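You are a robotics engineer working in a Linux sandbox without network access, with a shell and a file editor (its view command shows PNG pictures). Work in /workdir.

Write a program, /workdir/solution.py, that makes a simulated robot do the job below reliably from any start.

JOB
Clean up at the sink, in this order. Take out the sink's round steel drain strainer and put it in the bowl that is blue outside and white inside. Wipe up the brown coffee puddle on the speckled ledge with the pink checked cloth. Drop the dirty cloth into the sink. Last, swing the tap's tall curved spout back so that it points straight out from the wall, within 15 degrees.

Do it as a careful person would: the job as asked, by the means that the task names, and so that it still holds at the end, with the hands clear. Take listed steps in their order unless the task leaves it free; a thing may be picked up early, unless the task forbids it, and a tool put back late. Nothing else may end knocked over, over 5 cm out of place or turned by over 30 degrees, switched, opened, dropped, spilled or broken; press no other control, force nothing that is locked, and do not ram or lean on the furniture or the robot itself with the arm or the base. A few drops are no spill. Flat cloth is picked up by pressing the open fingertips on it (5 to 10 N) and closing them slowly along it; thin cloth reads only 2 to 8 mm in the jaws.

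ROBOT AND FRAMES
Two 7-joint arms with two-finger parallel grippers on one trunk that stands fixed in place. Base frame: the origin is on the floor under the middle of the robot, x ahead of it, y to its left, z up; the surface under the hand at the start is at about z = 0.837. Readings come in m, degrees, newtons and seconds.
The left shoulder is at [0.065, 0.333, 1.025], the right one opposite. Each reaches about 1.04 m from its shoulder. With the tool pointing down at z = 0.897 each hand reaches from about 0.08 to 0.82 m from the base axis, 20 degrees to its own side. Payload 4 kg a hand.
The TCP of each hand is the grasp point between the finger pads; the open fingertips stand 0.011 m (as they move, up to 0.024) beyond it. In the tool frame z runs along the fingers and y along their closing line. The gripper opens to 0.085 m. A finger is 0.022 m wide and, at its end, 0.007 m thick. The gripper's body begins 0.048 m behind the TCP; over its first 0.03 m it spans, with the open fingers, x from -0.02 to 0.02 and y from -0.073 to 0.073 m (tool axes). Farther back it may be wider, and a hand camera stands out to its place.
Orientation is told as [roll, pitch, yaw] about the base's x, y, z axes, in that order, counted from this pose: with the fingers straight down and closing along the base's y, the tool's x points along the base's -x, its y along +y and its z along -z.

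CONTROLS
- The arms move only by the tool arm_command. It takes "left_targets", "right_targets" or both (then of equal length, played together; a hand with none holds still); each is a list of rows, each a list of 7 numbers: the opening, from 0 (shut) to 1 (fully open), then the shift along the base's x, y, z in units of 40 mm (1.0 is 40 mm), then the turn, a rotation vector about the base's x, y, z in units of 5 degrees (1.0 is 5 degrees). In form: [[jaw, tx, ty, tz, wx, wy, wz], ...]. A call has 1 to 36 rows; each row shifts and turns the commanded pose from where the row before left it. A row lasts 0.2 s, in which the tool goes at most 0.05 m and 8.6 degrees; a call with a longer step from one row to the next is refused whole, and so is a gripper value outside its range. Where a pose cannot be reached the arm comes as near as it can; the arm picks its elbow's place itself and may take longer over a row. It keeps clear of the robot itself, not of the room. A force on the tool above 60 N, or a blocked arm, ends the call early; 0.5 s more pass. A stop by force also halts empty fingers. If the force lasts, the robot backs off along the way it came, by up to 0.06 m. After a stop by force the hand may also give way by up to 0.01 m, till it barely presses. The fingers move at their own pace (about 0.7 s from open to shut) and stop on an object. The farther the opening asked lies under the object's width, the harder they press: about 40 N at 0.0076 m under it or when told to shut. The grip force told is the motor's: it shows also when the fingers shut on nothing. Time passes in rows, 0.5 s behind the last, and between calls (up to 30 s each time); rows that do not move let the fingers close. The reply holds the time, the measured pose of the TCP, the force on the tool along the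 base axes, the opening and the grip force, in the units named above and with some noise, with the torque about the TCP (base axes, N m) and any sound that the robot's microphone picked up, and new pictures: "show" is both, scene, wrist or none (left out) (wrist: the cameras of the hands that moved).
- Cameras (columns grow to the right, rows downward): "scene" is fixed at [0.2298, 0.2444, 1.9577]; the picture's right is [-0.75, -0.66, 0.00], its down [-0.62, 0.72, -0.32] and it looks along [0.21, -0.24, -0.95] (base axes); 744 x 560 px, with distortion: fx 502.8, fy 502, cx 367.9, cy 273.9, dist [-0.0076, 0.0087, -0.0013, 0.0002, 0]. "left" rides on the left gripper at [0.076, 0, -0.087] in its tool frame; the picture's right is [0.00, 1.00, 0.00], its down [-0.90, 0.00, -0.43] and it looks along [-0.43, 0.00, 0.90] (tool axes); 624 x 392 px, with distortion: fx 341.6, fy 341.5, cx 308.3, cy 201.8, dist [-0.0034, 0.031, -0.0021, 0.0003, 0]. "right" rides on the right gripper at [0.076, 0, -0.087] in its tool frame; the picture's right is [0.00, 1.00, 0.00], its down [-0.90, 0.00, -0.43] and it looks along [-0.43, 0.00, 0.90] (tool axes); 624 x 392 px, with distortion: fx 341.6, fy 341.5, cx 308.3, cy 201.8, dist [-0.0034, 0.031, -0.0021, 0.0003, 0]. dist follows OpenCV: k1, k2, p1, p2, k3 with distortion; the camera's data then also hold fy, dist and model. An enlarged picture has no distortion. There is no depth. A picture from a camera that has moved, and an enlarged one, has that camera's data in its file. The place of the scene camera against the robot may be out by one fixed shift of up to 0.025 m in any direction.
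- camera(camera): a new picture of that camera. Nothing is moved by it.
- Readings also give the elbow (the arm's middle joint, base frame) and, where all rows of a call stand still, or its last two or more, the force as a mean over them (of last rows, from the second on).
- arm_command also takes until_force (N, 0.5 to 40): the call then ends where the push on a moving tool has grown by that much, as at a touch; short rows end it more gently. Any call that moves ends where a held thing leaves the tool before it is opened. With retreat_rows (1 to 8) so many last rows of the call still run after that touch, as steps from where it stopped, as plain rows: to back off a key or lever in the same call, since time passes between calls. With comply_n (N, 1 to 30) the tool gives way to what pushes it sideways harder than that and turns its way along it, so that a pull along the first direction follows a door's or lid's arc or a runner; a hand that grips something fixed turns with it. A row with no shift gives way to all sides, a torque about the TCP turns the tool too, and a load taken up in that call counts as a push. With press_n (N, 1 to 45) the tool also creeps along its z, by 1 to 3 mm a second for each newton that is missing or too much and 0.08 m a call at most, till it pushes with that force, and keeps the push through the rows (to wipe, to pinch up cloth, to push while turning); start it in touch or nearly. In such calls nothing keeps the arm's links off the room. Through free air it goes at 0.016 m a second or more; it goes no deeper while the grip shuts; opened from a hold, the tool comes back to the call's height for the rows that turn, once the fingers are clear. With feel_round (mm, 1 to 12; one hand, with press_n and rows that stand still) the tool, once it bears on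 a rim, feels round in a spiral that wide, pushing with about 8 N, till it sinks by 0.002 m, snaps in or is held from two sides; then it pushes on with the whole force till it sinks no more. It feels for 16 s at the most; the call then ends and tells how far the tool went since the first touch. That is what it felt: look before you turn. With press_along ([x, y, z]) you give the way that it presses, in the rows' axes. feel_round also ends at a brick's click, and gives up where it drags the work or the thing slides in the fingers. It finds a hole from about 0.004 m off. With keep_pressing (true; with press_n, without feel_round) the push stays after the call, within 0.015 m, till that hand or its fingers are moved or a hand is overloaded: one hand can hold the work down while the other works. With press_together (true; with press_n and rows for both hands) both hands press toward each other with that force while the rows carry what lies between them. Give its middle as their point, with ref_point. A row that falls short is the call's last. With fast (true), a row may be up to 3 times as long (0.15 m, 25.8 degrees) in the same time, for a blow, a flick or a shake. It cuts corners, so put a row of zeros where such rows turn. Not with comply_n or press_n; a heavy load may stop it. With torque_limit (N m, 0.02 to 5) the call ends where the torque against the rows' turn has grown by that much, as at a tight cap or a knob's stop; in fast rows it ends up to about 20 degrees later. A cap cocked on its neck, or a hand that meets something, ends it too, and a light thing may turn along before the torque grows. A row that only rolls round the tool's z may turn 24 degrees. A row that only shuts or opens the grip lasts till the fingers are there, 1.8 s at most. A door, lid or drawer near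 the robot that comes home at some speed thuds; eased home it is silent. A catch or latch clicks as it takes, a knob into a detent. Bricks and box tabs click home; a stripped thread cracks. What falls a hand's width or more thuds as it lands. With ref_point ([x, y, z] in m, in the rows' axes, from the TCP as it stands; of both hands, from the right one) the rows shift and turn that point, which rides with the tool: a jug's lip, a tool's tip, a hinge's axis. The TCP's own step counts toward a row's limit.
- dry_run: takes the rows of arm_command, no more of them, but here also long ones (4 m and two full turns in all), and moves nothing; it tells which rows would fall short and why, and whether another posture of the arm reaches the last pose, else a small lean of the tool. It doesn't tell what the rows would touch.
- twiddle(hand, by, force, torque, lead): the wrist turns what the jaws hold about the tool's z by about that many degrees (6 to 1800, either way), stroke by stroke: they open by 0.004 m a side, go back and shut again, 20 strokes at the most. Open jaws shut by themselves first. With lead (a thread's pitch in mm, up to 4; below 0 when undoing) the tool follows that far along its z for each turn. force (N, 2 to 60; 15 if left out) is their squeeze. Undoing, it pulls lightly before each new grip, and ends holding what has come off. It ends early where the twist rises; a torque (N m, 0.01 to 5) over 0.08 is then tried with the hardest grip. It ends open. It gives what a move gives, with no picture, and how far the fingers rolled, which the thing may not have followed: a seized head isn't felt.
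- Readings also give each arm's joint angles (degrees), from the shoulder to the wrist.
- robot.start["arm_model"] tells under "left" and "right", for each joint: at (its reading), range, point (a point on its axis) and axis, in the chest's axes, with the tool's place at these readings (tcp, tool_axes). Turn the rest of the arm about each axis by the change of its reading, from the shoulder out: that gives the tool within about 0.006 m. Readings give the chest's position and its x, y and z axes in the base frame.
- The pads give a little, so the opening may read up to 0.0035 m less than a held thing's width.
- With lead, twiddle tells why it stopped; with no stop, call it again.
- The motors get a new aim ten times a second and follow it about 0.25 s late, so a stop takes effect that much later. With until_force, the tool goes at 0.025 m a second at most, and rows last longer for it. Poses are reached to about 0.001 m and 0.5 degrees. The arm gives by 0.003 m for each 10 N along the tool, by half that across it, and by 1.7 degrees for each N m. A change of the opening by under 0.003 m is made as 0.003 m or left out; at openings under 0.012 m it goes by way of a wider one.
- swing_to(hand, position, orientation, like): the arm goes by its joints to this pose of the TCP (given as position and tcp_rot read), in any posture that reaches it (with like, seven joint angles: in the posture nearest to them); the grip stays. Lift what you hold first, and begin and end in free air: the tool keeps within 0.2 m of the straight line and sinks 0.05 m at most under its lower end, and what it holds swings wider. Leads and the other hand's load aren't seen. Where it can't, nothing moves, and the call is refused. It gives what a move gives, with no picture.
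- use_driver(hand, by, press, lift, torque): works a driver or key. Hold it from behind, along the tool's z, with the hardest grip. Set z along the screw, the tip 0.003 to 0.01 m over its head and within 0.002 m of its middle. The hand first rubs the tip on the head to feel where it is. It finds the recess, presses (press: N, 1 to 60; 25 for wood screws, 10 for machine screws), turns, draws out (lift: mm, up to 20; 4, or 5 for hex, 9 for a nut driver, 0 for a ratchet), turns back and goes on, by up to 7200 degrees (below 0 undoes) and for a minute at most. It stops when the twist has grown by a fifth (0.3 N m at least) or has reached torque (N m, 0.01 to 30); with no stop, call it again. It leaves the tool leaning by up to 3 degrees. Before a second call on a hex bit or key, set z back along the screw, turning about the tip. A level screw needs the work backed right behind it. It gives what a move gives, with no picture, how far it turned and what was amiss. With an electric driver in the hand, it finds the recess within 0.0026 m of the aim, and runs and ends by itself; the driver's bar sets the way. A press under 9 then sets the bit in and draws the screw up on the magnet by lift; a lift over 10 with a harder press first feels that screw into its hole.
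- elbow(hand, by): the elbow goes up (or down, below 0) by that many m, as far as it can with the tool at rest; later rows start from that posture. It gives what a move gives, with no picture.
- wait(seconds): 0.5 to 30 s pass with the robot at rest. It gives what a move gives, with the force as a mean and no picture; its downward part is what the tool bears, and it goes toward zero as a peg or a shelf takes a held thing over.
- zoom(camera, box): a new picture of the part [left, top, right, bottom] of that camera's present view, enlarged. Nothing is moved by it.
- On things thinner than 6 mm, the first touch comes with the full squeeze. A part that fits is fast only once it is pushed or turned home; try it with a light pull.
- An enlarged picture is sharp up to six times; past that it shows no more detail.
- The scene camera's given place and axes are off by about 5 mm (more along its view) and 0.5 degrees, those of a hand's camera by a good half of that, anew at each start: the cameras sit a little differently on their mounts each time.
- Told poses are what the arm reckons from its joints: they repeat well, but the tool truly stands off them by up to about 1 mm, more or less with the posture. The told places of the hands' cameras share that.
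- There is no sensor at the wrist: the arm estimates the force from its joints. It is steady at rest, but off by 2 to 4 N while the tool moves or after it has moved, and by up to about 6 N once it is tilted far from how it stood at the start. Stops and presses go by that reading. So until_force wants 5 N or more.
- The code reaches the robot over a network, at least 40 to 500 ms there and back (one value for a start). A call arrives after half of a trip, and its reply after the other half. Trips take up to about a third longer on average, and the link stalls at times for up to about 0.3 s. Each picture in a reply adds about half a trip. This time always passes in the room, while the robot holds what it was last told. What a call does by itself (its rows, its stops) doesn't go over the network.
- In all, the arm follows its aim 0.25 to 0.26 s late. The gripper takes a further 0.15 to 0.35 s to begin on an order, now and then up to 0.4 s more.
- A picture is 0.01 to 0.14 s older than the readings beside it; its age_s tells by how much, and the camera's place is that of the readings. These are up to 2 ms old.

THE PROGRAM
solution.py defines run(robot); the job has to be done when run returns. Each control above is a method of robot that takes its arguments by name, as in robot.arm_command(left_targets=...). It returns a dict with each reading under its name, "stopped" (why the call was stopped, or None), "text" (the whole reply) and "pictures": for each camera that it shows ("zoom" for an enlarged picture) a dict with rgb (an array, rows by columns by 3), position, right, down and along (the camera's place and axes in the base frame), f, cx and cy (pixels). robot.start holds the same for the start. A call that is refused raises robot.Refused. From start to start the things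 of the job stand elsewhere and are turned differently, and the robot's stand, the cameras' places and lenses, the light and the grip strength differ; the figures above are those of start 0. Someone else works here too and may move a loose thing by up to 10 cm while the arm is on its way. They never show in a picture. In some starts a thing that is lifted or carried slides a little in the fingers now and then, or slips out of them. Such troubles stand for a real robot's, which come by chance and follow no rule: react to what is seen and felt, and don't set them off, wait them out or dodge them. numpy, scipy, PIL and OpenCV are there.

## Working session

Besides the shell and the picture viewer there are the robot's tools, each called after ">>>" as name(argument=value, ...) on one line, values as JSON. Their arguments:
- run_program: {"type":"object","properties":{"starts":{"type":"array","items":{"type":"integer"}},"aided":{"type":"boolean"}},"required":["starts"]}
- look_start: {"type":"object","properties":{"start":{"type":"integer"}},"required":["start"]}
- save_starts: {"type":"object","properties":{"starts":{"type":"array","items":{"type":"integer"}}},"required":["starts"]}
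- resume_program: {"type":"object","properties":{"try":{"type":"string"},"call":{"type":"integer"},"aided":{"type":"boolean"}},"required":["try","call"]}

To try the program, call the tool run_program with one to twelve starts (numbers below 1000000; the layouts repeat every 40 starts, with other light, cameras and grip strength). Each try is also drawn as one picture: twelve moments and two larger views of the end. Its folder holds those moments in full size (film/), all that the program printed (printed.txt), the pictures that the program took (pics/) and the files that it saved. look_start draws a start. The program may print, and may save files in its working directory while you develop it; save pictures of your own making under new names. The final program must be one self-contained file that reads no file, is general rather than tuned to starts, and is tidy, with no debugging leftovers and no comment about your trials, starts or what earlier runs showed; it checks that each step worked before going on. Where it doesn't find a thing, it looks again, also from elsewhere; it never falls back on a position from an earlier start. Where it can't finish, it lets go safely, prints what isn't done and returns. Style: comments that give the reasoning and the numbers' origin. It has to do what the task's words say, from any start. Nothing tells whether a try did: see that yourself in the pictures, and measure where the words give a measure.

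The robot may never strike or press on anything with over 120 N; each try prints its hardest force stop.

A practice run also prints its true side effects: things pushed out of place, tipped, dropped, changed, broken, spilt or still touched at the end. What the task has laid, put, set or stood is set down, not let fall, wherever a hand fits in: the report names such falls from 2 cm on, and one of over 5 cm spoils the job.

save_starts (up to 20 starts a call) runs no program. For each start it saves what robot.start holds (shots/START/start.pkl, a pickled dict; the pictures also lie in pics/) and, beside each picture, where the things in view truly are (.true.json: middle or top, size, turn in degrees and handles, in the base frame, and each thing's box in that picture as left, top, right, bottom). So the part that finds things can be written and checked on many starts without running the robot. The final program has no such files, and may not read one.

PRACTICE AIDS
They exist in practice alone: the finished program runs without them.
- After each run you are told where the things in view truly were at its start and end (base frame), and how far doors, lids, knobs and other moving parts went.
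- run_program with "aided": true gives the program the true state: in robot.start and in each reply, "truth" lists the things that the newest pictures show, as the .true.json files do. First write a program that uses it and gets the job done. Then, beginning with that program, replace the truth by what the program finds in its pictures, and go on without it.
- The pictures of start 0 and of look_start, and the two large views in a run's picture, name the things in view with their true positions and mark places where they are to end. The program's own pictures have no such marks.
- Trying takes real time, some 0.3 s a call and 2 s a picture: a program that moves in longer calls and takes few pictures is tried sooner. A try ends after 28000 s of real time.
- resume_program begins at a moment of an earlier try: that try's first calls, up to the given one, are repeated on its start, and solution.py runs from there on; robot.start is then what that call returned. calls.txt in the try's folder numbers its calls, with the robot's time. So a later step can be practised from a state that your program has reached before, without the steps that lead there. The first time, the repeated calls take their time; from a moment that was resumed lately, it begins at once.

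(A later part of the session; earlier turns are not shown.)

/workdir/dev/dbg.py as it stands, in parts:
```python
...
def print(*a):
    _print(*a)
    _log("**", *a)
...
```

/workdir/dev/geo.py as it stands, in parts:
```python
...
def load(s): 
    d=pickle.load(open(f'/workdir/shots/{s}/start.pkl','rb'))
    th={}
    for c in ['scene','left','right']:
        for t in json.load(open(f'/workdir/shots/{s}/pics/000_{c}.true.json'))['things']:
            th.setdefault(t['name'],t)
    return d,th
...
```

```bash
cd /workdir; ls runs | tail -30; cat dev/m.py; cat dev/geo.py; python3 dev/m.py 2 624 runs/012_start21/pics/080_left.png runs/012_start21/pics/083_left.png runs/012_start21/pics/085_left.png runs/012_start21/pics/087_left.png
```

```text
008_start17
009_start17
010_start0
010_start1
010_start5
010_start8
011_start10
011_start11
011_start13
011_start14
011_start15
011_start16
011_start2
011_start3
011_start4
011_start6
011_start7
011_start9
012_start10
012_start14
012_start15
012_start18
012_start19
012_start21
012_start22
012_start26
012_start27
012_start30
012_start37
012_start38
import sys,cv2,numpy as np
# usage: m.py cols width files...
cols=int(sys.argv[1]); W=int(sys.argv[2]); fs=sys.argv[3:]
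ims=[]
for f in fs:
    im=cv2.imread(f); h,w=im.shape[:2]; im=cv2.resize(im,(W,int(h*W/w)),interpolation=cv2.INTER_AREA if W<w else cv2.INTER_CUBIC)
    cv2.putText(im,'/'.join(f.split('/')[-3:]).replace('/pics','').replace('.png',''),(4,14),0,.45,(0,255,255),1); ims.append(im)
rows=[]
for i in range(0,len(ims),cols):
    r=ims[i:i+cols]; H=max(x.shape[0] for x in r)
    r=[np.pad(x,((0,H-x.shape[0]),(0,0),(0,0))) for x in r]+[np.zeros((H,W,3),np.uint8)]*(cols-len(r))
    rows.append(np.hstack(r))
cv2.imwrite('/workdir/dev/a.jpg',np.vstack(rows),[1,90])
import pickle,json,cv2,numpy as np
def load(s): 
    d=pickle.load(open(f'/workdir/shots/{s}/start.pkl','rb'))
    th={}
    for c in ['scene','left','right']:
        for t in json.load(open(f'/workdir/shots/{s}/pics/000_{c}.true.json'))['things']:
            th.setdefault(t['name'],t)
    return d,th
def loadpic(p):
    c=json.load(open(p.replace('.png','.json')))
    for k in('position','right','down','along','dist'):
        if k in c: c[k]=np.array(c[k])
    c['rgb']=cv2.imread(p)[...,::-1].copy()
    return c
def proj(c,P):
    d=np.asarray(P,float)-c['position']
    z=d@c['along']; x=d@c['right']/z; y=d@c['down']/z
    if 'dist' in c:
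        k1,k2,p1,p2,k3=c['dist']; r=x*x+y*y; g=1+k1*r+k2*r*r+k3*r**3
        x,y=x*g+2*p1*x*y+p2*(r+2*x*x), y*g+p1*(r+2*y*y)+2*p2*x*y
    return np.stack([c['cx']+c['f']*x,c['cy']+c.get('fy',c['f'])*y],-1)
def ray(c,uv):
    K=np.array([[c['f'],0,c['cx']],[0,c.get('fy',c['f']),c['cy']],[0,0,1.]])
    n=cv2.undistortPoints(np.array(uv,float).reshape(-1,1,2),K,np.array(c.get('dist',np.zeros(5)),float)).reshape(-1,2)
    d=n[:,:1]*c['right']+n[:,1:]*c['down']+c['along']
    return d/np.linalg.norm(d,axis=1,keepdims=True)
def onz(c,uv,z):
    d=ray(c,uv); return c['position']+d*((z-c['position'][2])/d[:,2:])
def tri(obs):
    A=np.zeros((3,3));b=np.zeros(3)
    for p,d in obs:
        M=np.eye(3)-np.outer(d,d);A+=M;b+=M@p
    x=np.linalg.solve(A,b)
    return x,[round(float(np.linalg.norm(np.cross(x-p,d))),4) for p,d in obs]
def ortho(c,x0,x1,y0,y1,z,res):
    xs=np.arange(x1,x0,-res); ys=np.arange(y1,y0,-res)
    P=np.stack(np.broadcast_arrays(xs[:,None],ys[None,:],z),-1)
    uv=proj(c,P).astype(np.float32)
    return cv2.remap(c['rgb'],uv[...,0],uv[...,1],cv2.INTER_LINEAR)
```

```bash
cd /workdir; cut -c1-260 runs/012_start21/log.txt | grep -v truth | sed -n 1,80p
```

```text
  #1 arm_command right n=17 {} t=4.1 p=[0.2994, -0.6208, 1.2493] r=[0.0, -0.2, -90.1] q=[-21  13  44  56 -10 114 150] F=[1.9, 0.7, -2.0] gap=0.0851 gf=0.0 real=7 
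  #2 camera {'camera': 'scene'} t=4.1
     find_drains -> ((0.834, [0.774 0.246 0.638]), (0.404, [0.938 0.52  0.638]), (0.388, [1.094 0.51  0.638]), (0.356, [0.866 0.522 0.638]), (0.356, [0.994 0.522 0.638]), (0.353, [0.754 0.524 0.638])) [0.2s]
     find_bowls -> ((0.403, [0.639  0.3936 0.905 ])) [0.1s]
  #3 swing_to left n=0 {'hand': 'left', 'position': [0.42, 0.22, 1.15], 'orientation': [0, 0, 180], 'like': [19, 9, 0, 78, 0, 93, -16]} t=13.8 p=[0.42, 0.2199, 1.1499] r=[-0.2, -0.1, 179.8] q=[ 21   8   5  78  -1  94 -16] F=[0.4, -0.2, -0.2] gap=0.0851 gf=0.0 
  #4 camera {'camera': 'left'} t=13.8
     find_puddle -> <1562 pts [0.328 0.19  0.837]..[0.412 0.294 0.837]> [0.1s]
  #5 arm_command left n=8 {} t=16.1 p=[0.6652, 0.2595, 1.0872] r=[0.3, 19.9, 173.5] q=[ 8 27  2 67 -2 66  1] F=[0.3, 1.1, -0.7] gap=0.0243 gf=0.0 real=4 
  #6 camera {'camera': 'left'} t=16.1
     find_drains -> ((0.866, [0.7945 0.2447 0.638 ])) [0.1s]
** Done: find the sink
  #7 arm_command left n=5 {} t=18.1 p=[0.6851, 0.2573, 0.9604] r=[0.0, 20.1, 173.4] q=[ 8 34  2 79 -2 47  1] F=[0.2, 0.1, 0.2] gap=0.0243 gf=0.0 real=4 
  #8 camera {'camera': 'left'} t=18.1
  #9 zoom {'camera': 'left', 'box': [255, 64, 359, 170]} t=18.1
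     find_hole_patterns -> ((0.831, [0.7916 0.249  0.603 ]), (0.327, [0.7868 0.2322 0.603 ])) [0.0s]
     fit_hole_pattern -> (1.001, [0.7914 0.2492 0.6063]) [0.0s]
     find_hole_patterns -> ((0.384, [0.786  0.2498 0.643 ])) [0.0s]
     fit_hole_pattern -> (1.005, [0.7914 0.2492 0.6067]) [0.0s]
  #10 arm_command left n=9 {} t=20.8 p=[0.7762, 0.2512, 0.7023] r=[0.0, 16.3, 173.4] q=[ 7 66  2 62 -2 36  2] F=[0.8, 0.3, -0.5] gap=0.0243 gf=0.1 real=4 
  #11 camera {'camera': 'left'} t=20.8
     find_hole_patterns -> ((0.795, [0.7929 0.2499 0.603 ])) [0.0s]
     fit_hole_pattern -> (0.963, [0.7927 0.2501 0.6028]) [0.0s]
     find_hole_patterns -> () [0.0s]
  #12 arm_command left n=3 {} t=22.1 p=[0.7892, 0.2504, 0.6635] r=[0.0, 16.1, 173.9] q=[ 7 72  2 56 -3 36  1] F=[-0.8, 1.0, 0.2] gap=0.0243 gf=0.0 real=2 
  #13 arm_command left n=6 {'until_force': 8.0} t=23.8 p=[0.7887, 0.2501, 0.6345] r=[0.0, 16.2, 173.9] q=[ 7 75  2 55 -3 34  1] F=[0.8, -0.2, 0.6] gap=0.0243 gf=0.2 real=3 
  #14 arm_command left n=2 {} t=25.2 p=[0.7886, 0.2501, 0.6345] r=[0.0, 16.2, 173.9] q=[ 7 75  2 55 -3 34  2] F=[1.2, -0.1, 0.8] gap=0.0109 gf=42.5 real=3 
  #15 arm_command left n=7 {} t=27.1 p=[0.7883, 0.2515, 0.6989] r=[0.0, 16.1, 173.4] q=[ 7 68  2 57 -2 38  2] F=[0.8, 0.0, -1.3] gap=0.0109 gf=42.4 real=5 
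  #16 arm_command left n=14 {} t=30.5 p=[0.6389, 0.3926, 1.0001] r=[-0.2, 16.1, -173.8] q=[-3 28  5 80 -3 56  2] F=[0.9, 0.7, -0.7] gap=0.0109 gf=42.8 real=8 
  #17 camera {'camera': 'left'} t=30.5
     find_bowls -> ((0.398, [0.7199 0.3296 0.905 ])) [0.1s]
     blueness -> 0.039 [0.0s]
  #18 camera {'camera': 'scene'} t=30.5
     find_bowls -> ((0.847, [ 0.3833 -0.0246  0.905 ]), (0.538, [0.8481 0.3815 0.905 ]), (0.497, [0.3781 0.0065 0.905 ])) [0.1s]
  #19 arm_command left n=13 {} t=34.0 p=[0.3081, 0.057, 1.0865] r=[0.1, 20.2, 132.3] q=[ 21  -6 -23 108  -4  58   5] F=[0.8, -0.1, -0.4] gap=0.0109 gf=42.7 real=7 
  #20 camera {'camera': 'left'} t=34.0
     find_bowls -> ((0.836, [ 0.4011 -0.022   0.905 ]), (0.431, [0.5321 0.031  0.905 ]), (0.420, [0.5241 0.199  0.905 ]), (0.373, [0.5231 0.232  0.905 ])) [0.1s]
     blueness -> 0.184 [0.0s]
     blueness -> 0.125 [0.0s]
     blueness -> 0.155 [0.0s]
     blueness -> 0.133 [0.0s]
  #21 arm_command left n=7 {} t=36.1 p=[0.4017, -0.0222, 0.9498] r=[-0.2, 15.8, 134.0] q=[ 29  22 -22 103  14  42 -12] F=[0.1, -0.5, -0.1] gap=0.0109 gf=42.8 real=5 
  #22 camera {'camera': 'left'} t=36.1
     find_bowls -> ((0.868, [ 0.3997 -0.0202  0.905 ])) [0.1s]
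     blueness -> 0.426 [0.0s]
  #23 arm_command left n=4 {} t=37.6 p=[0.3996, -0.0198, 0.906] r=[-0.2, 15.8, 134.0] q=[ 31  25 -20 107  16  34 -15] F=[0.4, 0.8, -1.4] gap=0.0109 gf=42.7 real=3 
  #24 arm_command left n=10 {'until_force': 6.0} t=39.9 p=[0.3994, -0.0196, 0.8777] r=[-0.2, 15.8, 134.0] q=[ 33  28 -18 110  18  29 -17] F=[0.2, 1.1, 1.1] gap=0.0109 gf=43.2 real=5 stopped in row 8 (left hand): the force on the tool changed by as much as was 
  #25 arm_command left n=4 {'until_force': 6.0} t=40.9 p=[0.4, -0.0202, 0.8775] r=[-0.2, 15.9, 134.0] q=[ 33  28 -18 109  18  29 -17] F=[0.1, 1.2, 1.6] gap=0.0109 gf=42.7 real=2 stopped in row 2 (left hand): the force on the tool changed by as much as was aske
  #26 arm_command left n=2 {} t=42.3 p=[0.4, -0.0202, 0.8775] r=[-0.2, 15.9, 134.0] q=[ 33  28 -18 109  18  29 -17] F=[0.3, 0.6, 1.0] gap=0.0243 gf=0.1 real=3 
  #27 arm_command left n=5 {} t=43.9 p=[0.3998, -0.0201, 1.0004] r=[0.2, 16.0, 134.2] q=[ 28  18 -24  98  10  50  -9] F=[0.1, 0.6, 0.0] gap=0.0243 gf=0.1 real=3 
  #28 camera {'camera': 'left'} t=43.9
     find_bowls -> ((0.722, [ 0.4018 -0.0221  0.905 ])) [0.1s]
     blueness -> 0.261 [0.0s]
  #29 zoom {'camera': 'left', 'box': [216, 114, 396, 291]} t=43.9
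     find_hole_patterns -> ((0.662, [ 0.4029 -0.0242  0.845 ]), (0.318, [ 0.3965 -0.0186  0.845 ])) [0.0s]
     fit_hole_pattern -> (0.796, [ 0.403  -0.0246  0.8472]) [0.0s]
     find_hole_patterns -> ((0.571, [ 0.4013 -0.0234  0.837 ])) [0.0s]
     fit_hole_pattern -> (0.792, [ 0.4029 -0.0246  0.8471]) [0.0s]
** Done: put the strainer in the bowl
  #30 camera {'camera': 'scene'} t=43.9
     find_cloth -> <3999 pts [0.468 0.098 0.855]..[0.618 0.212 0.855]> [0.0s]
     pinch_pose -> ([0.538 0.155 0.855], 20.108) [0.0s]
  #31 arm_command left n=8 {} t=46.6 p=[0.538, 0.1551, 0.9641] r=[-0.1, -0.2, -179.9] q=[ 15  31  -8  80   4  70 -24] F=[-0.3, 0.3, -0.9] gap=0.0851 gf=0.0 real=4 
  #32 camera {'camera': 'left'} t=46.6
     find_cloth -> <3845 pts [0.486 0.104 0.855]..[0.63  0.218 0.855]> [0.0s]
     pinch_pose -> ([0.553 0.161 0.855], 18.922) [0.0s]
  #33 arm_command left n=5 {} t=48.3 p=[0.5525, 0.161, 0.8899] r=[-0.1, -0.1, 179.9] q=[ 14  37  -7  84   5  59 -23] F=[0.1, -0.3, -0.4] gap=0.0851 gf=0.0 real=3 
  #34 arm_command left n=12 {'until_force': 6.0} t=50.8 p=[0.5526, 0.16, 0.8561] r=[-0.1, 0.1, 179.9] q=[ 15  40  -7  86   6  54 -23] F=[1.2, 0.6, 2.3] gap=0.0851 gf=0.4 real=18 stopped in row 10 (left hand): the force on the tool changed by as much as was ask
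  #35 arm_command left n=6 {'until_force': 6.0} t=51.9 p=[0.5531, 0.1598, 0.8556] r=[0.0, 0.3, 179.9] q=[ 15  40  -7  87   6  54 -23] F=[-0.2, -0.8, 3.2] gap=0.0851 gf=0.4 real=15 stopped in row 3 (left hand): the force on the tool changed by as much as was as
  #36 arm_command left n=23 {'press_n': 8} t=58.3 p=[0.5538, 0.1605, 0.868] r=[0.0, 0.3, 179.8] q=[ 15  39  -7  86   5  56 -23] F=[-0.7, 0.0, 8.2] gap=0.0179 gf=40.8 real=126 
  #37 arm_command left n=5 {} t=59.8 p=[0.5518, 0.1607, 0.9123] r=[0.0, 0.3, 179.8] q=[ 15  35  -7  83   5  62 -23] F=[-1.4, 0.0, -2.2] gap=0.0176 gf=39.8 real=34 
  #38 arm_command right n=14 {} t=63.2 p=[0.371, -0.1217, 1.1976] r=[-0.6, 55.0, -90.4] q=[  3   1  12 102 -54  90 106] F=[4.6, 0.9, -4.2] gap=0.0851 gf=0.2 real=88 
  #39 camera {'camera': 'right'} t=63.2
  #40 zoom {'camera': 'right', 'box': [240, 90, 376, 196]} t=63.2
     inspect_ledge -> <1540 pts [0.3264 0.1894 0.837 ]..[0.4104 0.2934 0.837 ]> [0.1s]
  #41 arm_command left n=11 {} t=66.1 p=[0.3381, 0.1648, 0.8925] r=[-0.1, -0.3, 180.0] q=[ 22  16 -11 121   4  44 -35] F=[-0.5, -1.4, -0.8] gap=0.0176 gf=40.3 real=93 
  #42 arm_command left n=9 {'until_force': 6.0} t=68.1 p=[0.3388, 0.1643, 0.87] r=[0.0, -0.1, -180.0] q=[ 22  18 -10 123   5  39 -36] F=[0.0, 0.4, 2.5] gap=0.0176 gf=40.0 real=55 stopped in row 7 (left hand): the force on the tool changed by as much as was ask
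  #43 arm_command left n=4 {'until_force': 6.0} t=69.2 p=[0.3391, 0.1642, 0.8693] r=[0.0, 0.1, -179.9] q=[ 22  18 -10 124   5  38 -36] F=[0.2, 0.0, 2.8] gap=0.0176 gf=40.2 real=24 stopped in row 3 (left hand): the force on the tool changed by as much as was as
  #44 arm_command left n=36 {'press_n': 9} t=76.9 p=[0.3786, 0.2741, 0.8675] r=[0.3, 0.2, -179.9] q=[  4  18  -7 124   3  38 -13] F=[-1.2, -4.3, 9.9] gap=0.0176 gf=39.4 real=236 
  #45 arm_command left n=16 {'press_n': 9} t=80.7 p=[0.3984, 0.1667, 0.8675] r=[-0.2, 0.1, -179.8] q=[ 20  24  -7 115   4  42 -30] F=[0.0, 4.2, 9.3] gap=0.0179 gf=39.7 real=80 
  #46 arm_command left n=11 {} t=83.5 p=[0.5734, 0.2426, 0.913] r=[0.1, -0.2, 179.8] q=[  7  35  -4  82   2  62 -11] F=[0.5, 0.6, -0.5] gap=0.0176 gf=39.7 real=51 
```

View /workdir/dev/a.jpg

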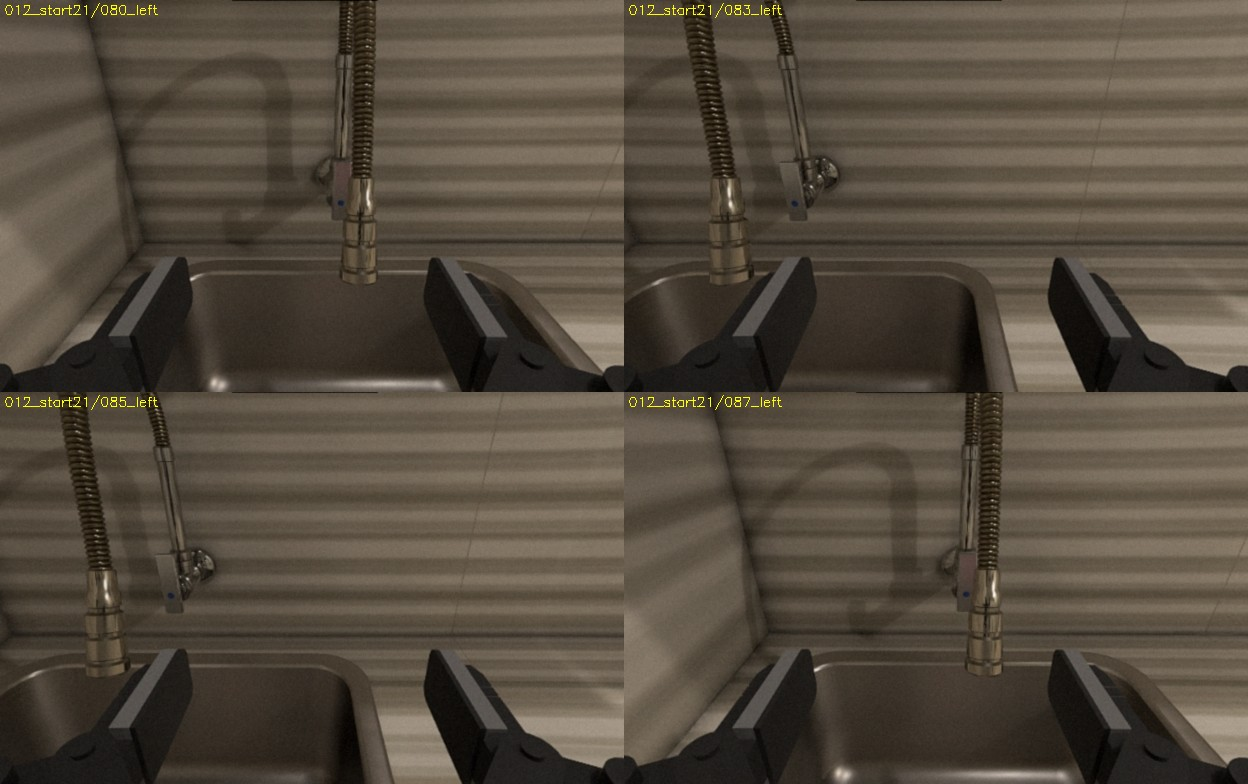

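```bash
cd /workdir; cut -c1-220 runs/012_start21/log.txt | grep -v truth | sed -n 81,140p; for s in 19 26 15; do echo == $s; grep -E "find_bowls|blueness" runs/012_start$s/log.txt | cut -c1-200 | head -14; done
```

```text
  #47 arm_command right n=2 {} t=84.4 p=[0.3704, -0.123, 1.1976] r=[-0.4, 55.0, -90.3] q=[  3   1  12 102 -54  90 106] F=[5.0, 0.0, -4.8] gap=0.0851 gf=0.1 real=27 
  #48 camera {'camera': 'right'} t=84.4
  #49 zoom {'camera': 'right', 'box': [240, 89, 376, 196]} t=84.4
     inspect_ledge -> None [0.0s]
** Done: wipe up the puddle
  #50 arm_command left n=14 {} t=88.0 p=[0.7743, 0.2447, 0.7032] r=[0.0, 15.1, 173.4] q=[ 6 67 -3 60  4 38 -2] F=[-0.6, 0.1, -2.1] gap=0.0176 gf=39.6 real=85 
  #51 arm_command left n=2 {} t=89.7 p=[0.7745, 0.2444, 0.7033] r=[0.0, 15.0, 173.2] q=[ 6 67 -3 60  4 38 -2] F=[1.1, 0.3, -0.9] gap=0.0848 gf=0.1 real=21 
  #52 arm_command left n=10 {} t=92.3 p=[0.6849, 0.2571, 0.9598] r=[0.2, 20.1, 173.4] q=[ 4 34 -4 79  3 47 -2] F=[0.4, 1.7, -0.6] gap=0.0848 gf=0.1 real=5 
  #53 camera {'camera': 'left'} t=92.3
     find_cloth -> <903 pts [0.716 0.218 0.855]..[0.79  0.28  0.855]> [0.0s]
     find_cloth -> <3335 pts [0.706 0.184 0.661]..[0.848 0.308 0.661]> [0.0s]
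** Done: drop the cloth into the sink
  #54 arm_command left n=11 {} t=95.5 p=[0.6648, 0.2456, 1.0256] r=[2.4, 89.7, 174.2] q=[ 11  41   5 135   1 -85  -3] F=[1.2, 3.9, 2.8] gap=0.0848 gf=0.1 real=4 
  #55 arm_command left n=3 {} t=96.7 p=[0.6852, 0.2954, 1.0452] r=[158.5, 89.9, -21.2] q=[ 10  39   6 132  -6 -80  -3] F=[0.1, 3.9, 3.3] gap=0.0848 gf=0.0 real=4 
  #56 camera {'camera': 'left'} t=96.7
  #57 arm_command left n=7 {} t=98.9 p=[0.6842, 0.0936, 1.0443] r=[154.9, 90.0, -24.9] q=[ 35  42  -2 117 -39 -74  14] F=[1.3, 4.1, 1.8] gap=0.0848 gf=0.1 real=3 
  #58 camera {'camera': 'left'} t=98.9
     fit_spout -> ([1.0002 0.2525], 40.313, 0.370) [0.4s]
  #59 arm_command left n=5 {} t=100.9 p=[0.8145, 0.1251, 1.015] r=[1.3, 80.1, -163.9] q=[ 31  50  -1  86 -62 -54  38] F=[0.2, 2.9, 0.8] gap=0.0509 gf=0.1 real=3 
  #60 arm_command left n=12 {'until_force': 8.0} t=103.9 p=[0.8675, 0.1401, 1.0052] r=[1.4, 80.1, -163.9] q=[ 28  55   1  77 -62 -48  41] F=[1.2, 3.0, 2.0] gap=0.0509 gf=0.2 real=6 
  #61 arm_command left n=18 {'until_force': 15} t=109.8 p=[0.8255, 0.2644, 1.0048] r=[-0.8, 79.7, 177.9] q=[  4  45  -5 103  -9 -48   8] F=[0.4, 1.5, 2.1] gap=0.0509 gf=0.6 real=10 
  #62 arm_command left n=3 {} t=111.6 p=[0.8254, 0.2644, 1.0048] r=[-0.8, 79.7, 177.9] q=[  4  45  -5 103  -9 -48   8] F=[0.5, 1.7, 2.0] gap=0.0851 gf=0.1 real=4 
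  #63 arm_command left n=5 {} t=113.1 p=[0.7273, 0.2673, 1.0235] r=[-0.9, 79.7, 177.8] q=[  4  36  -6 121 -10 -57   7] F=[0.8, 3.5, 1.6] gap=0.0851 gf=0.2 real=2 
  #64 arm_command left n=3 {} t=114.3 p=[0.6841, 0.2937, 1.0447] r=[-121.2, 90.0, 58.6] q=[  5  39  -2 131  -6 -80   2] F=[0.5, 3.7, 3.3] gap=0.0851 gf=0.1 real=1 
  #65 camera {'camera': 'left'} t=114.3
  #66 arm_command left n=6 {} t=116.3 p=[0.6848, 0.0948, 1.0447] r=[-161.3, 89.8, 18.8] q=[ 30  43 -10 117 -38 -78  18] F=[0.7, 4.0, 3.1] gap=0.0851 gf=0.1 real=3 
  #67 camera {'camera': 'left'} t=116.3
     fit_spout -> ([0.9996 0.2533], 0.225, 0.112) [0.3s]
** Trying again: the spout was not found
  #68 arm_command left n=2 {} t=117.7 p=[0.6848, 0.0951, 1.0449] r=[-160.8, 89.8, 19.3] q=[ 30  43 -10 117 -38 -78  18] F=[0.7, 3.9, 2.8] gap=0.0851 gf=0.1 real=2 
  #69 camera {'camera': 'left'} t=117.7
  #70 arm_command left n=6 {} t=119.6 p=[0.6842, 0.2948, 1.0451] r=[37.9, 89.9, -142.2] q=[  5  38  -1 131  -6 -80   2] F=[0.5, 3.8, 2.5] gap=0.0851 gf=0.1 real=3 
  #71 camera {'camera': 'left'} t=119.6
     fit_spout -> ([1.0077 0.2563], 0.711, 0.218) [0.3s]
** Done: swing the spout straight
== 19
     find_bowls -> ((0.899, [0.3347 0.0112 0.905 ]), (0.582, [0.3392 0.0323 0.905 ]), (0.370, [1.027  0.1719 0.905 ]), (0.360, [0.6801 0.3296 0.905 ])) [0.2s]
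     find_bowls -> () [0.1s]
     find_bowls -> ((0.839, [0.3332 0.0097 0.905 ]), (0.448, [0.1575 0.3762 0.905 ]), (0.383, [1.027  0.1719 0.905 ])) [0.2s]
     find_bowls -> ((0.906, [0.322  0.0371 0.905 ])) [0.1s]
     blueness -> 0.174 [0.0s]
     find_bowls -> ((0.930, [0.3219 0.0382 0.905 ])) [0.1s]
     blueness -> 0.457 [0.0s]
     find_bowls -> ((0.893, [0.3231 0.0345 0.905 ])) [0.1s]
     blueness -> 0.278 [0.0s]
== 26
     find_bowls -> ((0.837, [ 0.4483 -0.0146  0.905 ]), (0.377, [ 0.1741 -0.3017  0.905 ]), (0.362, [0.7402 0.3751 0.905 ])) [0.1s]
     find_bowls -> () [0.1s]
     find_bowls -> ((0.771, [ 0.4467 -0.0178  0.905 ]), (0.412, [0.1628 0.242  0.905 ]), (0.392, [ 0.1741 -0.3033  0.905 ]), (0.360, [0.2366 0.1089 0.905 ]), (0.359, [0.7402 0.3751 0.905 ])) [0.1s]
     find_bowls -> ((0.936, [ 0.4238 -0.0103  0.905 ]), (0.387, [0.5868 0.0737 0.905 ]), (0.362, [ 0.4328 -0.0243  0.905 ])) [0.1s]
     blueness -> 0.227 [0.0s]
     blueness -> 0.131 [0.0s]
     blueness -> 0.187 [0.0s]
     find_bowls -> ((0.922, [ 0.424  -0.0079  0.905 ])) [0.1s]
     blueness -> 0.495 [0.0s]
     find_bowls -> ((0.944, [ 0.4239 -0.0086  0.905 ])) [0.1s]
     blueness -> 0.375 [0.0s]
== 15
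     find_bowls -> ((0.858, [0.3   0.066 0.905]), (0.405, [0.16  0.43  0.905]), (0.374, [0.902 0.112 0.905])) [0.1s]
     find_bowls -> ((0.843, [0.2857 0.0487 0.905 ]), (0.406, [ 0.1757 -0.0463  0.905 ])) [0.1s]
     blueness -> 0.239 [0.0s]
     blueness -> 0.106 [0.0s]
     find_bowls -> ((0.935, [0.2847 0.048  0.905 ]), (0.374, [ 0.1767 -0.049   0.905 ])) [0.1s]
     blueness -> 0.349 [0.0s]
     blueness -> 0.240 [0.0s]
     find_bowls -> ((0.767, [0.285 0.048 0.905])) [0.1s]
     blueness -> 0.246 [0.0s]
     find_bowls -> ((0.934, [0.2843 0.0479 0.905 ]), (0.377, [ 0.1763 -0.0471  0.905 ])) [0.1s]
     blueness -> 0.341 [0.0s]
     blueness -> 0.232 [0.0s]
     find_bowls -> ((0.780, [0.2852 0.0483 0.905 ])) [0.1s]
     blueness -> 0.240 [0.0s]
```

```bash
cd /workdir; for s in 19 26; do grep -n -B2 -A1 "find_bowls -> ()" runs/012_start$s/log.txt | cut -c1-250; ls runs/012_start$s/pics | grep png | head -20 | tr '\n' ' '; echo; done; python3 - <<'E'
import json,glob,collections
c=collections.defaultdict(list)
for s in range(40):
    th={}
    for cam in ['scene','left','right']:
        for t in json.load(open(f'shots/{s}/pics/000_{cam}.true.json'))['things']: th.setdefault(t['name'],t)
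    for n,t in th.items(): c[n].append(t.get('centre') or t.get('top'))
import numpy as np
for n,v in c.items():
    v=np.array([x for x in v if x is not None]); print(n,len(v),v.min(0) if len(v) else '',v.max(0) if len(v) else '')
E
```

```text
44-  #17 camera {'camera': 'left'} t=39.2
45-       truth: [('strainer', [0.339, 0.007, 0.979], 1, -117.0), ('bowl', [0.325, 0.033, 0.871], 0, -114.0), ('cloth', [0.562, 0.163, 0.847], None, None)]
46:     find_bowls -> () [0.1s]
47-  #18 camera {'camera': 'scene'} t=39.2
000_left.png 000_right.png 000_scene.png 002_scene.png 005_left.png 007_left.png 010_left.png 011_zoom.png 013_left.png 022_left.png 023_scene.png 025_left.png 028_left.png 035_left.png 036_zoom.png 037_scene.png 039_left.png 049_right.png 050_zoom.png 061_right.png 
44-  #17 camera {'camera': 'left'} t=34.5
45-       truth: [('strainer', [0.449, -0.015, 0.986], 0, -117.0), ('bowl', [0.422, -0.009, 0.871], 0, 176.0), ('cloth', [0.612, 0.213, 0.847], None, None)]
46:     find_bowls -> () [0.1s]
47-  #18 camera {'camera': 'scene'} t=34.5
000_left.png 000_right.png 000_scene.png 002_scene.png 005_left.png 007_left.png 010_left.png 011_zoom.png 013_left.png 021_left.png 023_scene.png 025_left.png 027_left.png 035_left.png 036_zoom.png 037_scene.png 039_left.png 049_right.png 050_zoom.png 061_right.png 
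sink strainer 40 [0.793 0.201 0.62 ] [0.843 0.301 0.62 ]
cereal bowl 40 [ 0.273 -0.38   0.871] [0.51  0.061 0.871]
checked cloth 40 [0.562 0.113 0.847] [0.612 0.213 0.847]
sink 40 [0.789 0.204 0.643] [0.839 0.304 0.643]
tap spout 34 [0.999 0.203 1.075] [1.049 0.303 1.075]
```

```bash
cd /workdir; python3 dev/m.py 2 624 runs/012_start19/pics/022_left.png runs/012_start26/pics/021_left.png runs/012_start19/pics/025_left.png runs/012_start19/pics/028_left.png; ls runs/012_start15/pics | grep png | tr '\n' ' '; grep -E "truth|#" runs/012_start15/log.txt | cut -c1-170 | sed -n 20,48p
```

```text
000_left.png 000_right.png 000_scene.png 002_scene.png 005_left.png 007_left.png 010_left.png 011_zoom.png 013_left.png 021_left.png 023_left.png 029_left.png 031_left.png 037_left.png 039_left.png 045_left.png 048_left.png 054_left.png 056_left.png   #11 camera {'camera': 'left'} t=21.2
       truth: [('strainer', [0.793, 0.251, 0.62], 0, -78.0), ('bowl', [0.287, 0.048, 0.871], 0, 7.0), ('cloth', [0.562, 0.163, 0.847], None, None)]
  #12 arm_command left n=2 {} t=22.8 p=[0.7905, 0.249, 0.6639] r=[0.5, 15.9, 173.7] q=[ 7 72  2 55 -3 37  2] F=[-2.6, 0.0, 2.1] gap=0.0236 gf=0.0 real=2 
       truth: [('strainer', [0.793, 0.251, 0.62], 0, -78.0), ('bowl', [0.287, 0.048, 0.871], 0, 7.0), ('cloth', [0.562, 0.163, 0.847], None, None)]
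  #13 arm_command left n=6 {'until_force': 8.0} t=24.6 p=[0.7916, 0.2498, 0.634] r=[0.5, 15.9, 173.7] q=[ 6 76  2 54 -3 35  3] F=[-0.5, -1.0, 1.0] gap=0.0232 gf=0.0 real=
       truth: [('strainer', [0.793, 0.251, 0.62], 0, -78.0), ('bowl', [0.287, 0.048, 0.871], 0, 7.0), ('cloth', [0.562, 0.163, 0.847], None, None)]
  #14 arm_command left n=2 {} t=26.1 p=[0.7918, 0.2498, 0.6345] r=[0.4, 15.9, 173.7] q=[ 6 76  2 54 -3 35  3] F=[-0.5, -1.0, 1.1] gap=0.0108 gf=32.8 real=4 
       truth: [('strainer', [0.793, 0.25, 0.62], 0, -77.0), ('bowl', [0.287, 0.048, 0.871], 0, 7.0), ('cloth', [0.562, 0.163, 0.847], None, None)]
  #15 arm_command left n=7 {} t=28.1 p=[0.7911, 0.2501, 0.6985] r=[0.5, 15.9, 173.7] q=[ 6 69  2 56 -3 39  2] F=[0.3, 0.3, 0.7] gap=0.0108 gf=33.4 real=5 
       truth: [('strainer', [0.792, 0.25, 0.678], 0, -74.0), ('bowl', [0.287, 0.048, 0.871], 0, 7.0), ('cloth', [0.562, 0.163, 0.847], None, None)]
  #16 arm_command left n=21 {} t=33.0 p=[0.2987, 0.0657, 0.9997] r=[0.1, 16.3, 132.4] q=[ 28   0 -19 119   0  46   0] F=[2.4, -0.2, 1.0] gap=0.0112 gf=32.8 real=10 
       truth: [('strainer', [0.299, 0.065, 0.966], 1, -115.0), ('bowl', [0.287, 0.048, 0.871], 0, 7.0), ('cloth', [0.562, 0.163, 0.847], None, None)]
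  #17 camera {'camera': 'left'} t=33.0
       truth: [('strainer', [0.299, 0.065, 0.966], 1, -115.0), ('bowl', [0.287, 0.048, 0.871], 0, 7.0), ('cloth', [0.562, 0.163, 0.847], None, None)]
  #18 arm_command left n=3 {} t=34.5 p=[0.2857, 0.048, 0.9509] r=[-0.2, 15.7, 128.9] q=[ 31   5 -22 124   4  36  -4] F=[3.0, -0.3, 1.2] gap=0.0112 gf=32.7 real=3 
       truth: [('strainer', [0.286, 0.048, 0.917], 1, -119.0), ('bowl', [0.287, 0.048, 0.871], 0, 7.0), ('cloth', [0.562, 0.163, 0.847], None, None)]
  #19 camera {'camera': 'left'} t=34.5
       truth: [('strainer', [0.286, 0.048, 0.917], 1, -119.0), ('bowl', [0.287, 0.048, 0.871], 0, 7.0), ('cloth', [0.562, 0.163, 0.847], None, None)]
  #20 arm_command left n=4 {} t=36.3 p=[0.2851, 0.0484, 0.9051] r=[-0.2, 15.7, 128.8] q=[ 34  11 -20 129  10  26 -10] F=[0.4, 0.1, 1.5] gap=0.0112 gf=32.7 real=3 
       truth: [('strainer', [0.285, 0.048, 0.872], 1, -119.0), ('bowl', [0.287, 0.048, 0.871], 0, 7.0), ('cloth', [0.562, 0.163, 0.847], None, None)]
  #21 arm_command left n=9 {'until_force': 6.0} t=37.7 p=[0.2856, 0.0474, 0.8968] r=[-0.2, 15.7, 128.8] q=[ 35  12 -19 129  11  24 -12] F=[-0.3, -2.5, 2.3] gap=0.0112 gf=
       truth: [('strainer', [0.286, 0.048, 0.863], 0, -119.0), ('bowl', [0.287, 0.048, 0.871], 0, 7.0), ('cloth', [0.562, 0.163, 0.847], None, None)]
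  #22 arm_command left n=8 {'until_force': 6.0} t=38.8 p=[0.2858, 0.0473, 0.8967] r=[-0.2, 16.0, 128.8] q=[ 35  12 -19 130  12  24 -12] F=[-0.7, -1.7, 0.7] gap=0.0112 gf=
       truth: [('strainer', [0.286, 0.047, 0.863], 0, -119.0), ('bowl', [0.287, 0.048, 0.871], 0, 7.0), ('cloth', [0.562, 0.163, 0.847], None, None)]
  #23 arm_command left n=4 {} t=40.3 p=[0.284, 0.049, 0.9997] r=[0.0, 15.9, 128.5] q=[ 29   0 -22 118   0  46   0] F=[-0.1, 1.0, -0.5] gap=0.0112 gf=32.8 real=4 
       truth: [('strainer', [0.284, 0.049, 0.966], 0, -119.0), ('bowl', [0.287, 0.048, 0.871], 0, 7.0), ('cloth', [0.562, 0.163, 0.847], None, None)]
  #24 camera {'camera': 'left'} t=40.3
       truth: [('strainer', [0.284, 0.049, 0.966], 0, -119.0), ('bowl', [0.287, 0.048, 0.871], 0, 7.0), ('cloth', [0.562, 0.163, 0.847], None, None)]
  #25 arm_command left n=3 {} t=41.8 p=[0.2843, 0.0479, 0.9499] r=[0.0, 15.9, 128.4] q=[ 30   5 -23 124   4  35  -4] F=[0.9, 0.9, 0.3] gap=0.0112 gf=32.4 real=3 
```

View /workdir/dev/a.jpg

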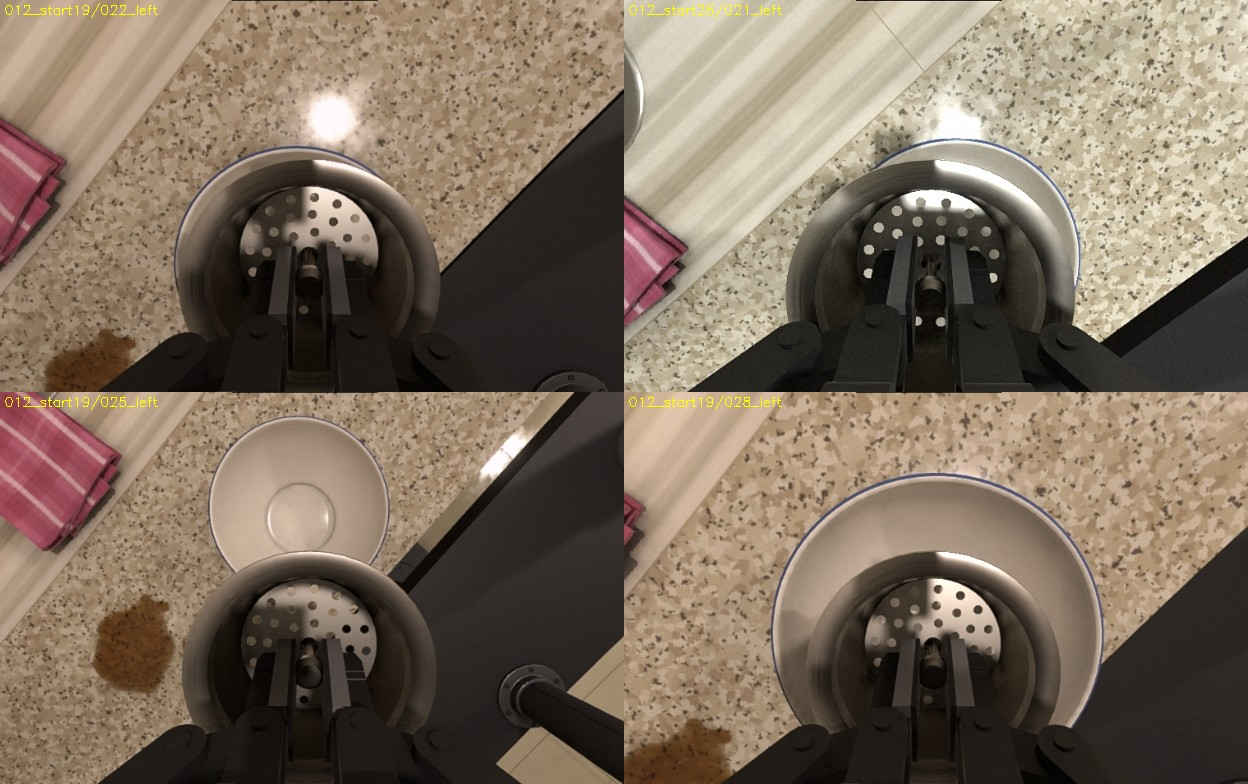

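```bash
cd /workdir; python3 - <<'E'
import glob,re,ast,numpy as np
for d in sorted(glob.glob('runs/01[12]_start*')):
    try: L=open(d+'/log.txt').read().split('\n')
    except: continue
    bowl=[];cl=[];sl=[];p=None;gap=None;gf=0
    for l in L:
        m=re.search(r'left n=.* p=(\[.*?\]).* gap=([\d.-]+) gf=([\d.-]+)',l)
        if m: p=ast.literal_eval(m[1]);gap=float(m[2]);g=float(m[3])
        if 'truth:' in l:
            t={x[0]:x for x in ast.literal_eval(l.split('truth:')[1].strip())}
            if 'bowl' in t: bowl.append(t['bowl'][1])
            if 'cloth' in t: cl.append(t['cloth'][1])
            if 'strainer' in t and p and gap and abs(gap-.011)<.002: sl.append(round(p[2]-t['strainer'][1][2],3)); gf=g
    b=np.array(bowl)
    print(d[5:],'bowl range',np.ptp(b,axis=0).round(3),'hang',[x for i,x in enumerate(sl) if i==0 or abs(x-sl[i-1])>.0015][:6],gf)
E
ls runs/012_start15; cat runs/012_start15/printed.txt | tail -20
```

```text
011_start10 bowl range [0. 0. 0.] hang [] 0
011_start11 bowl range [0. 0. 0.] hang [0.014] 32.4
011_start13 bowl range [0. 0. 0.] hang [0.014] 42.0
011_start14 bowl range [0. 0. 0.] hang [0.014] 26.8
011_start15 bowl range [0. 0. 0.] hang [0.015] 32.1
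011_start16 bowl range [0. 0. 0.] hang [0.014] 36.1
011_start2 bowl range [0. 0. 0.] hang [0.015] 27.9
011_start3 bowl range [0. 0. 0.] hang [0.015] 37.3
011_start4 bowl range [0. 0. 0.] hang [0.014] 39.7
011_start6 bowl range [0. 0. 0.] hang [0.014] 22.0
011_start7 bowl range [0. 0. 0.] hang [0.014, 0.018, 0.023] 41.9
011_start9 bowl range [0.    0.001 0.   ] hang [0.014] 20.3
012_start10 bowl range [0. 0. 0.] hang [0.014, 0.021] 29.4
012_start14 bowl range [0. 0. 0.] hang [0.015] 27.0
012_start15 bowl range [0. 0. 0.] hang [0.014, 0.02, 0.034] 32.8
012_start18 bowl range [0. 0. 0.] hang [0.014, 0.019] 27.6
012_start19 bowl range [0. 0. 0.] hang [0.014, 0.02, 0.023] 44.7
012_start21 bowl range [0. 0. 0.] hang [0.014] 42.7
012_start22 bowl range [0. 0. 0.] hang [0.015] 37.9
012_start26 bowl range [0. 0. 0.] hang [0.013] 31.0
012_start27 bowl range [0. 0. 0.] hang [0.014] 30.8
012_start30 bowl range [0. 0. 0.] hang [0.015, 0.019] 20.8
012_start37 bowl range [0. 0. 0.] hang [0.015] 25.3
012_start38 bowl range [0. 0. 0.] hang [0.015] 35.4
calls.txt
film
film.png
log.txt
pics
printed.txt
solution.py
Done: find the sink
Trying again: the strainer did not come to rest on the bowl's floor
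Trying again: the strainer did not come to rest on the bowl's floor
Trying again: the strainer did not come to rest on the bowl's floor
Trying again: the strainer did not come to rest on the bowl's floor
Not done: put the strainer in the bowl; wipe up the puddle; drop the cloth into the sink; swing the spout straight (the strainer did not come to rest on the bowl's floor)
```

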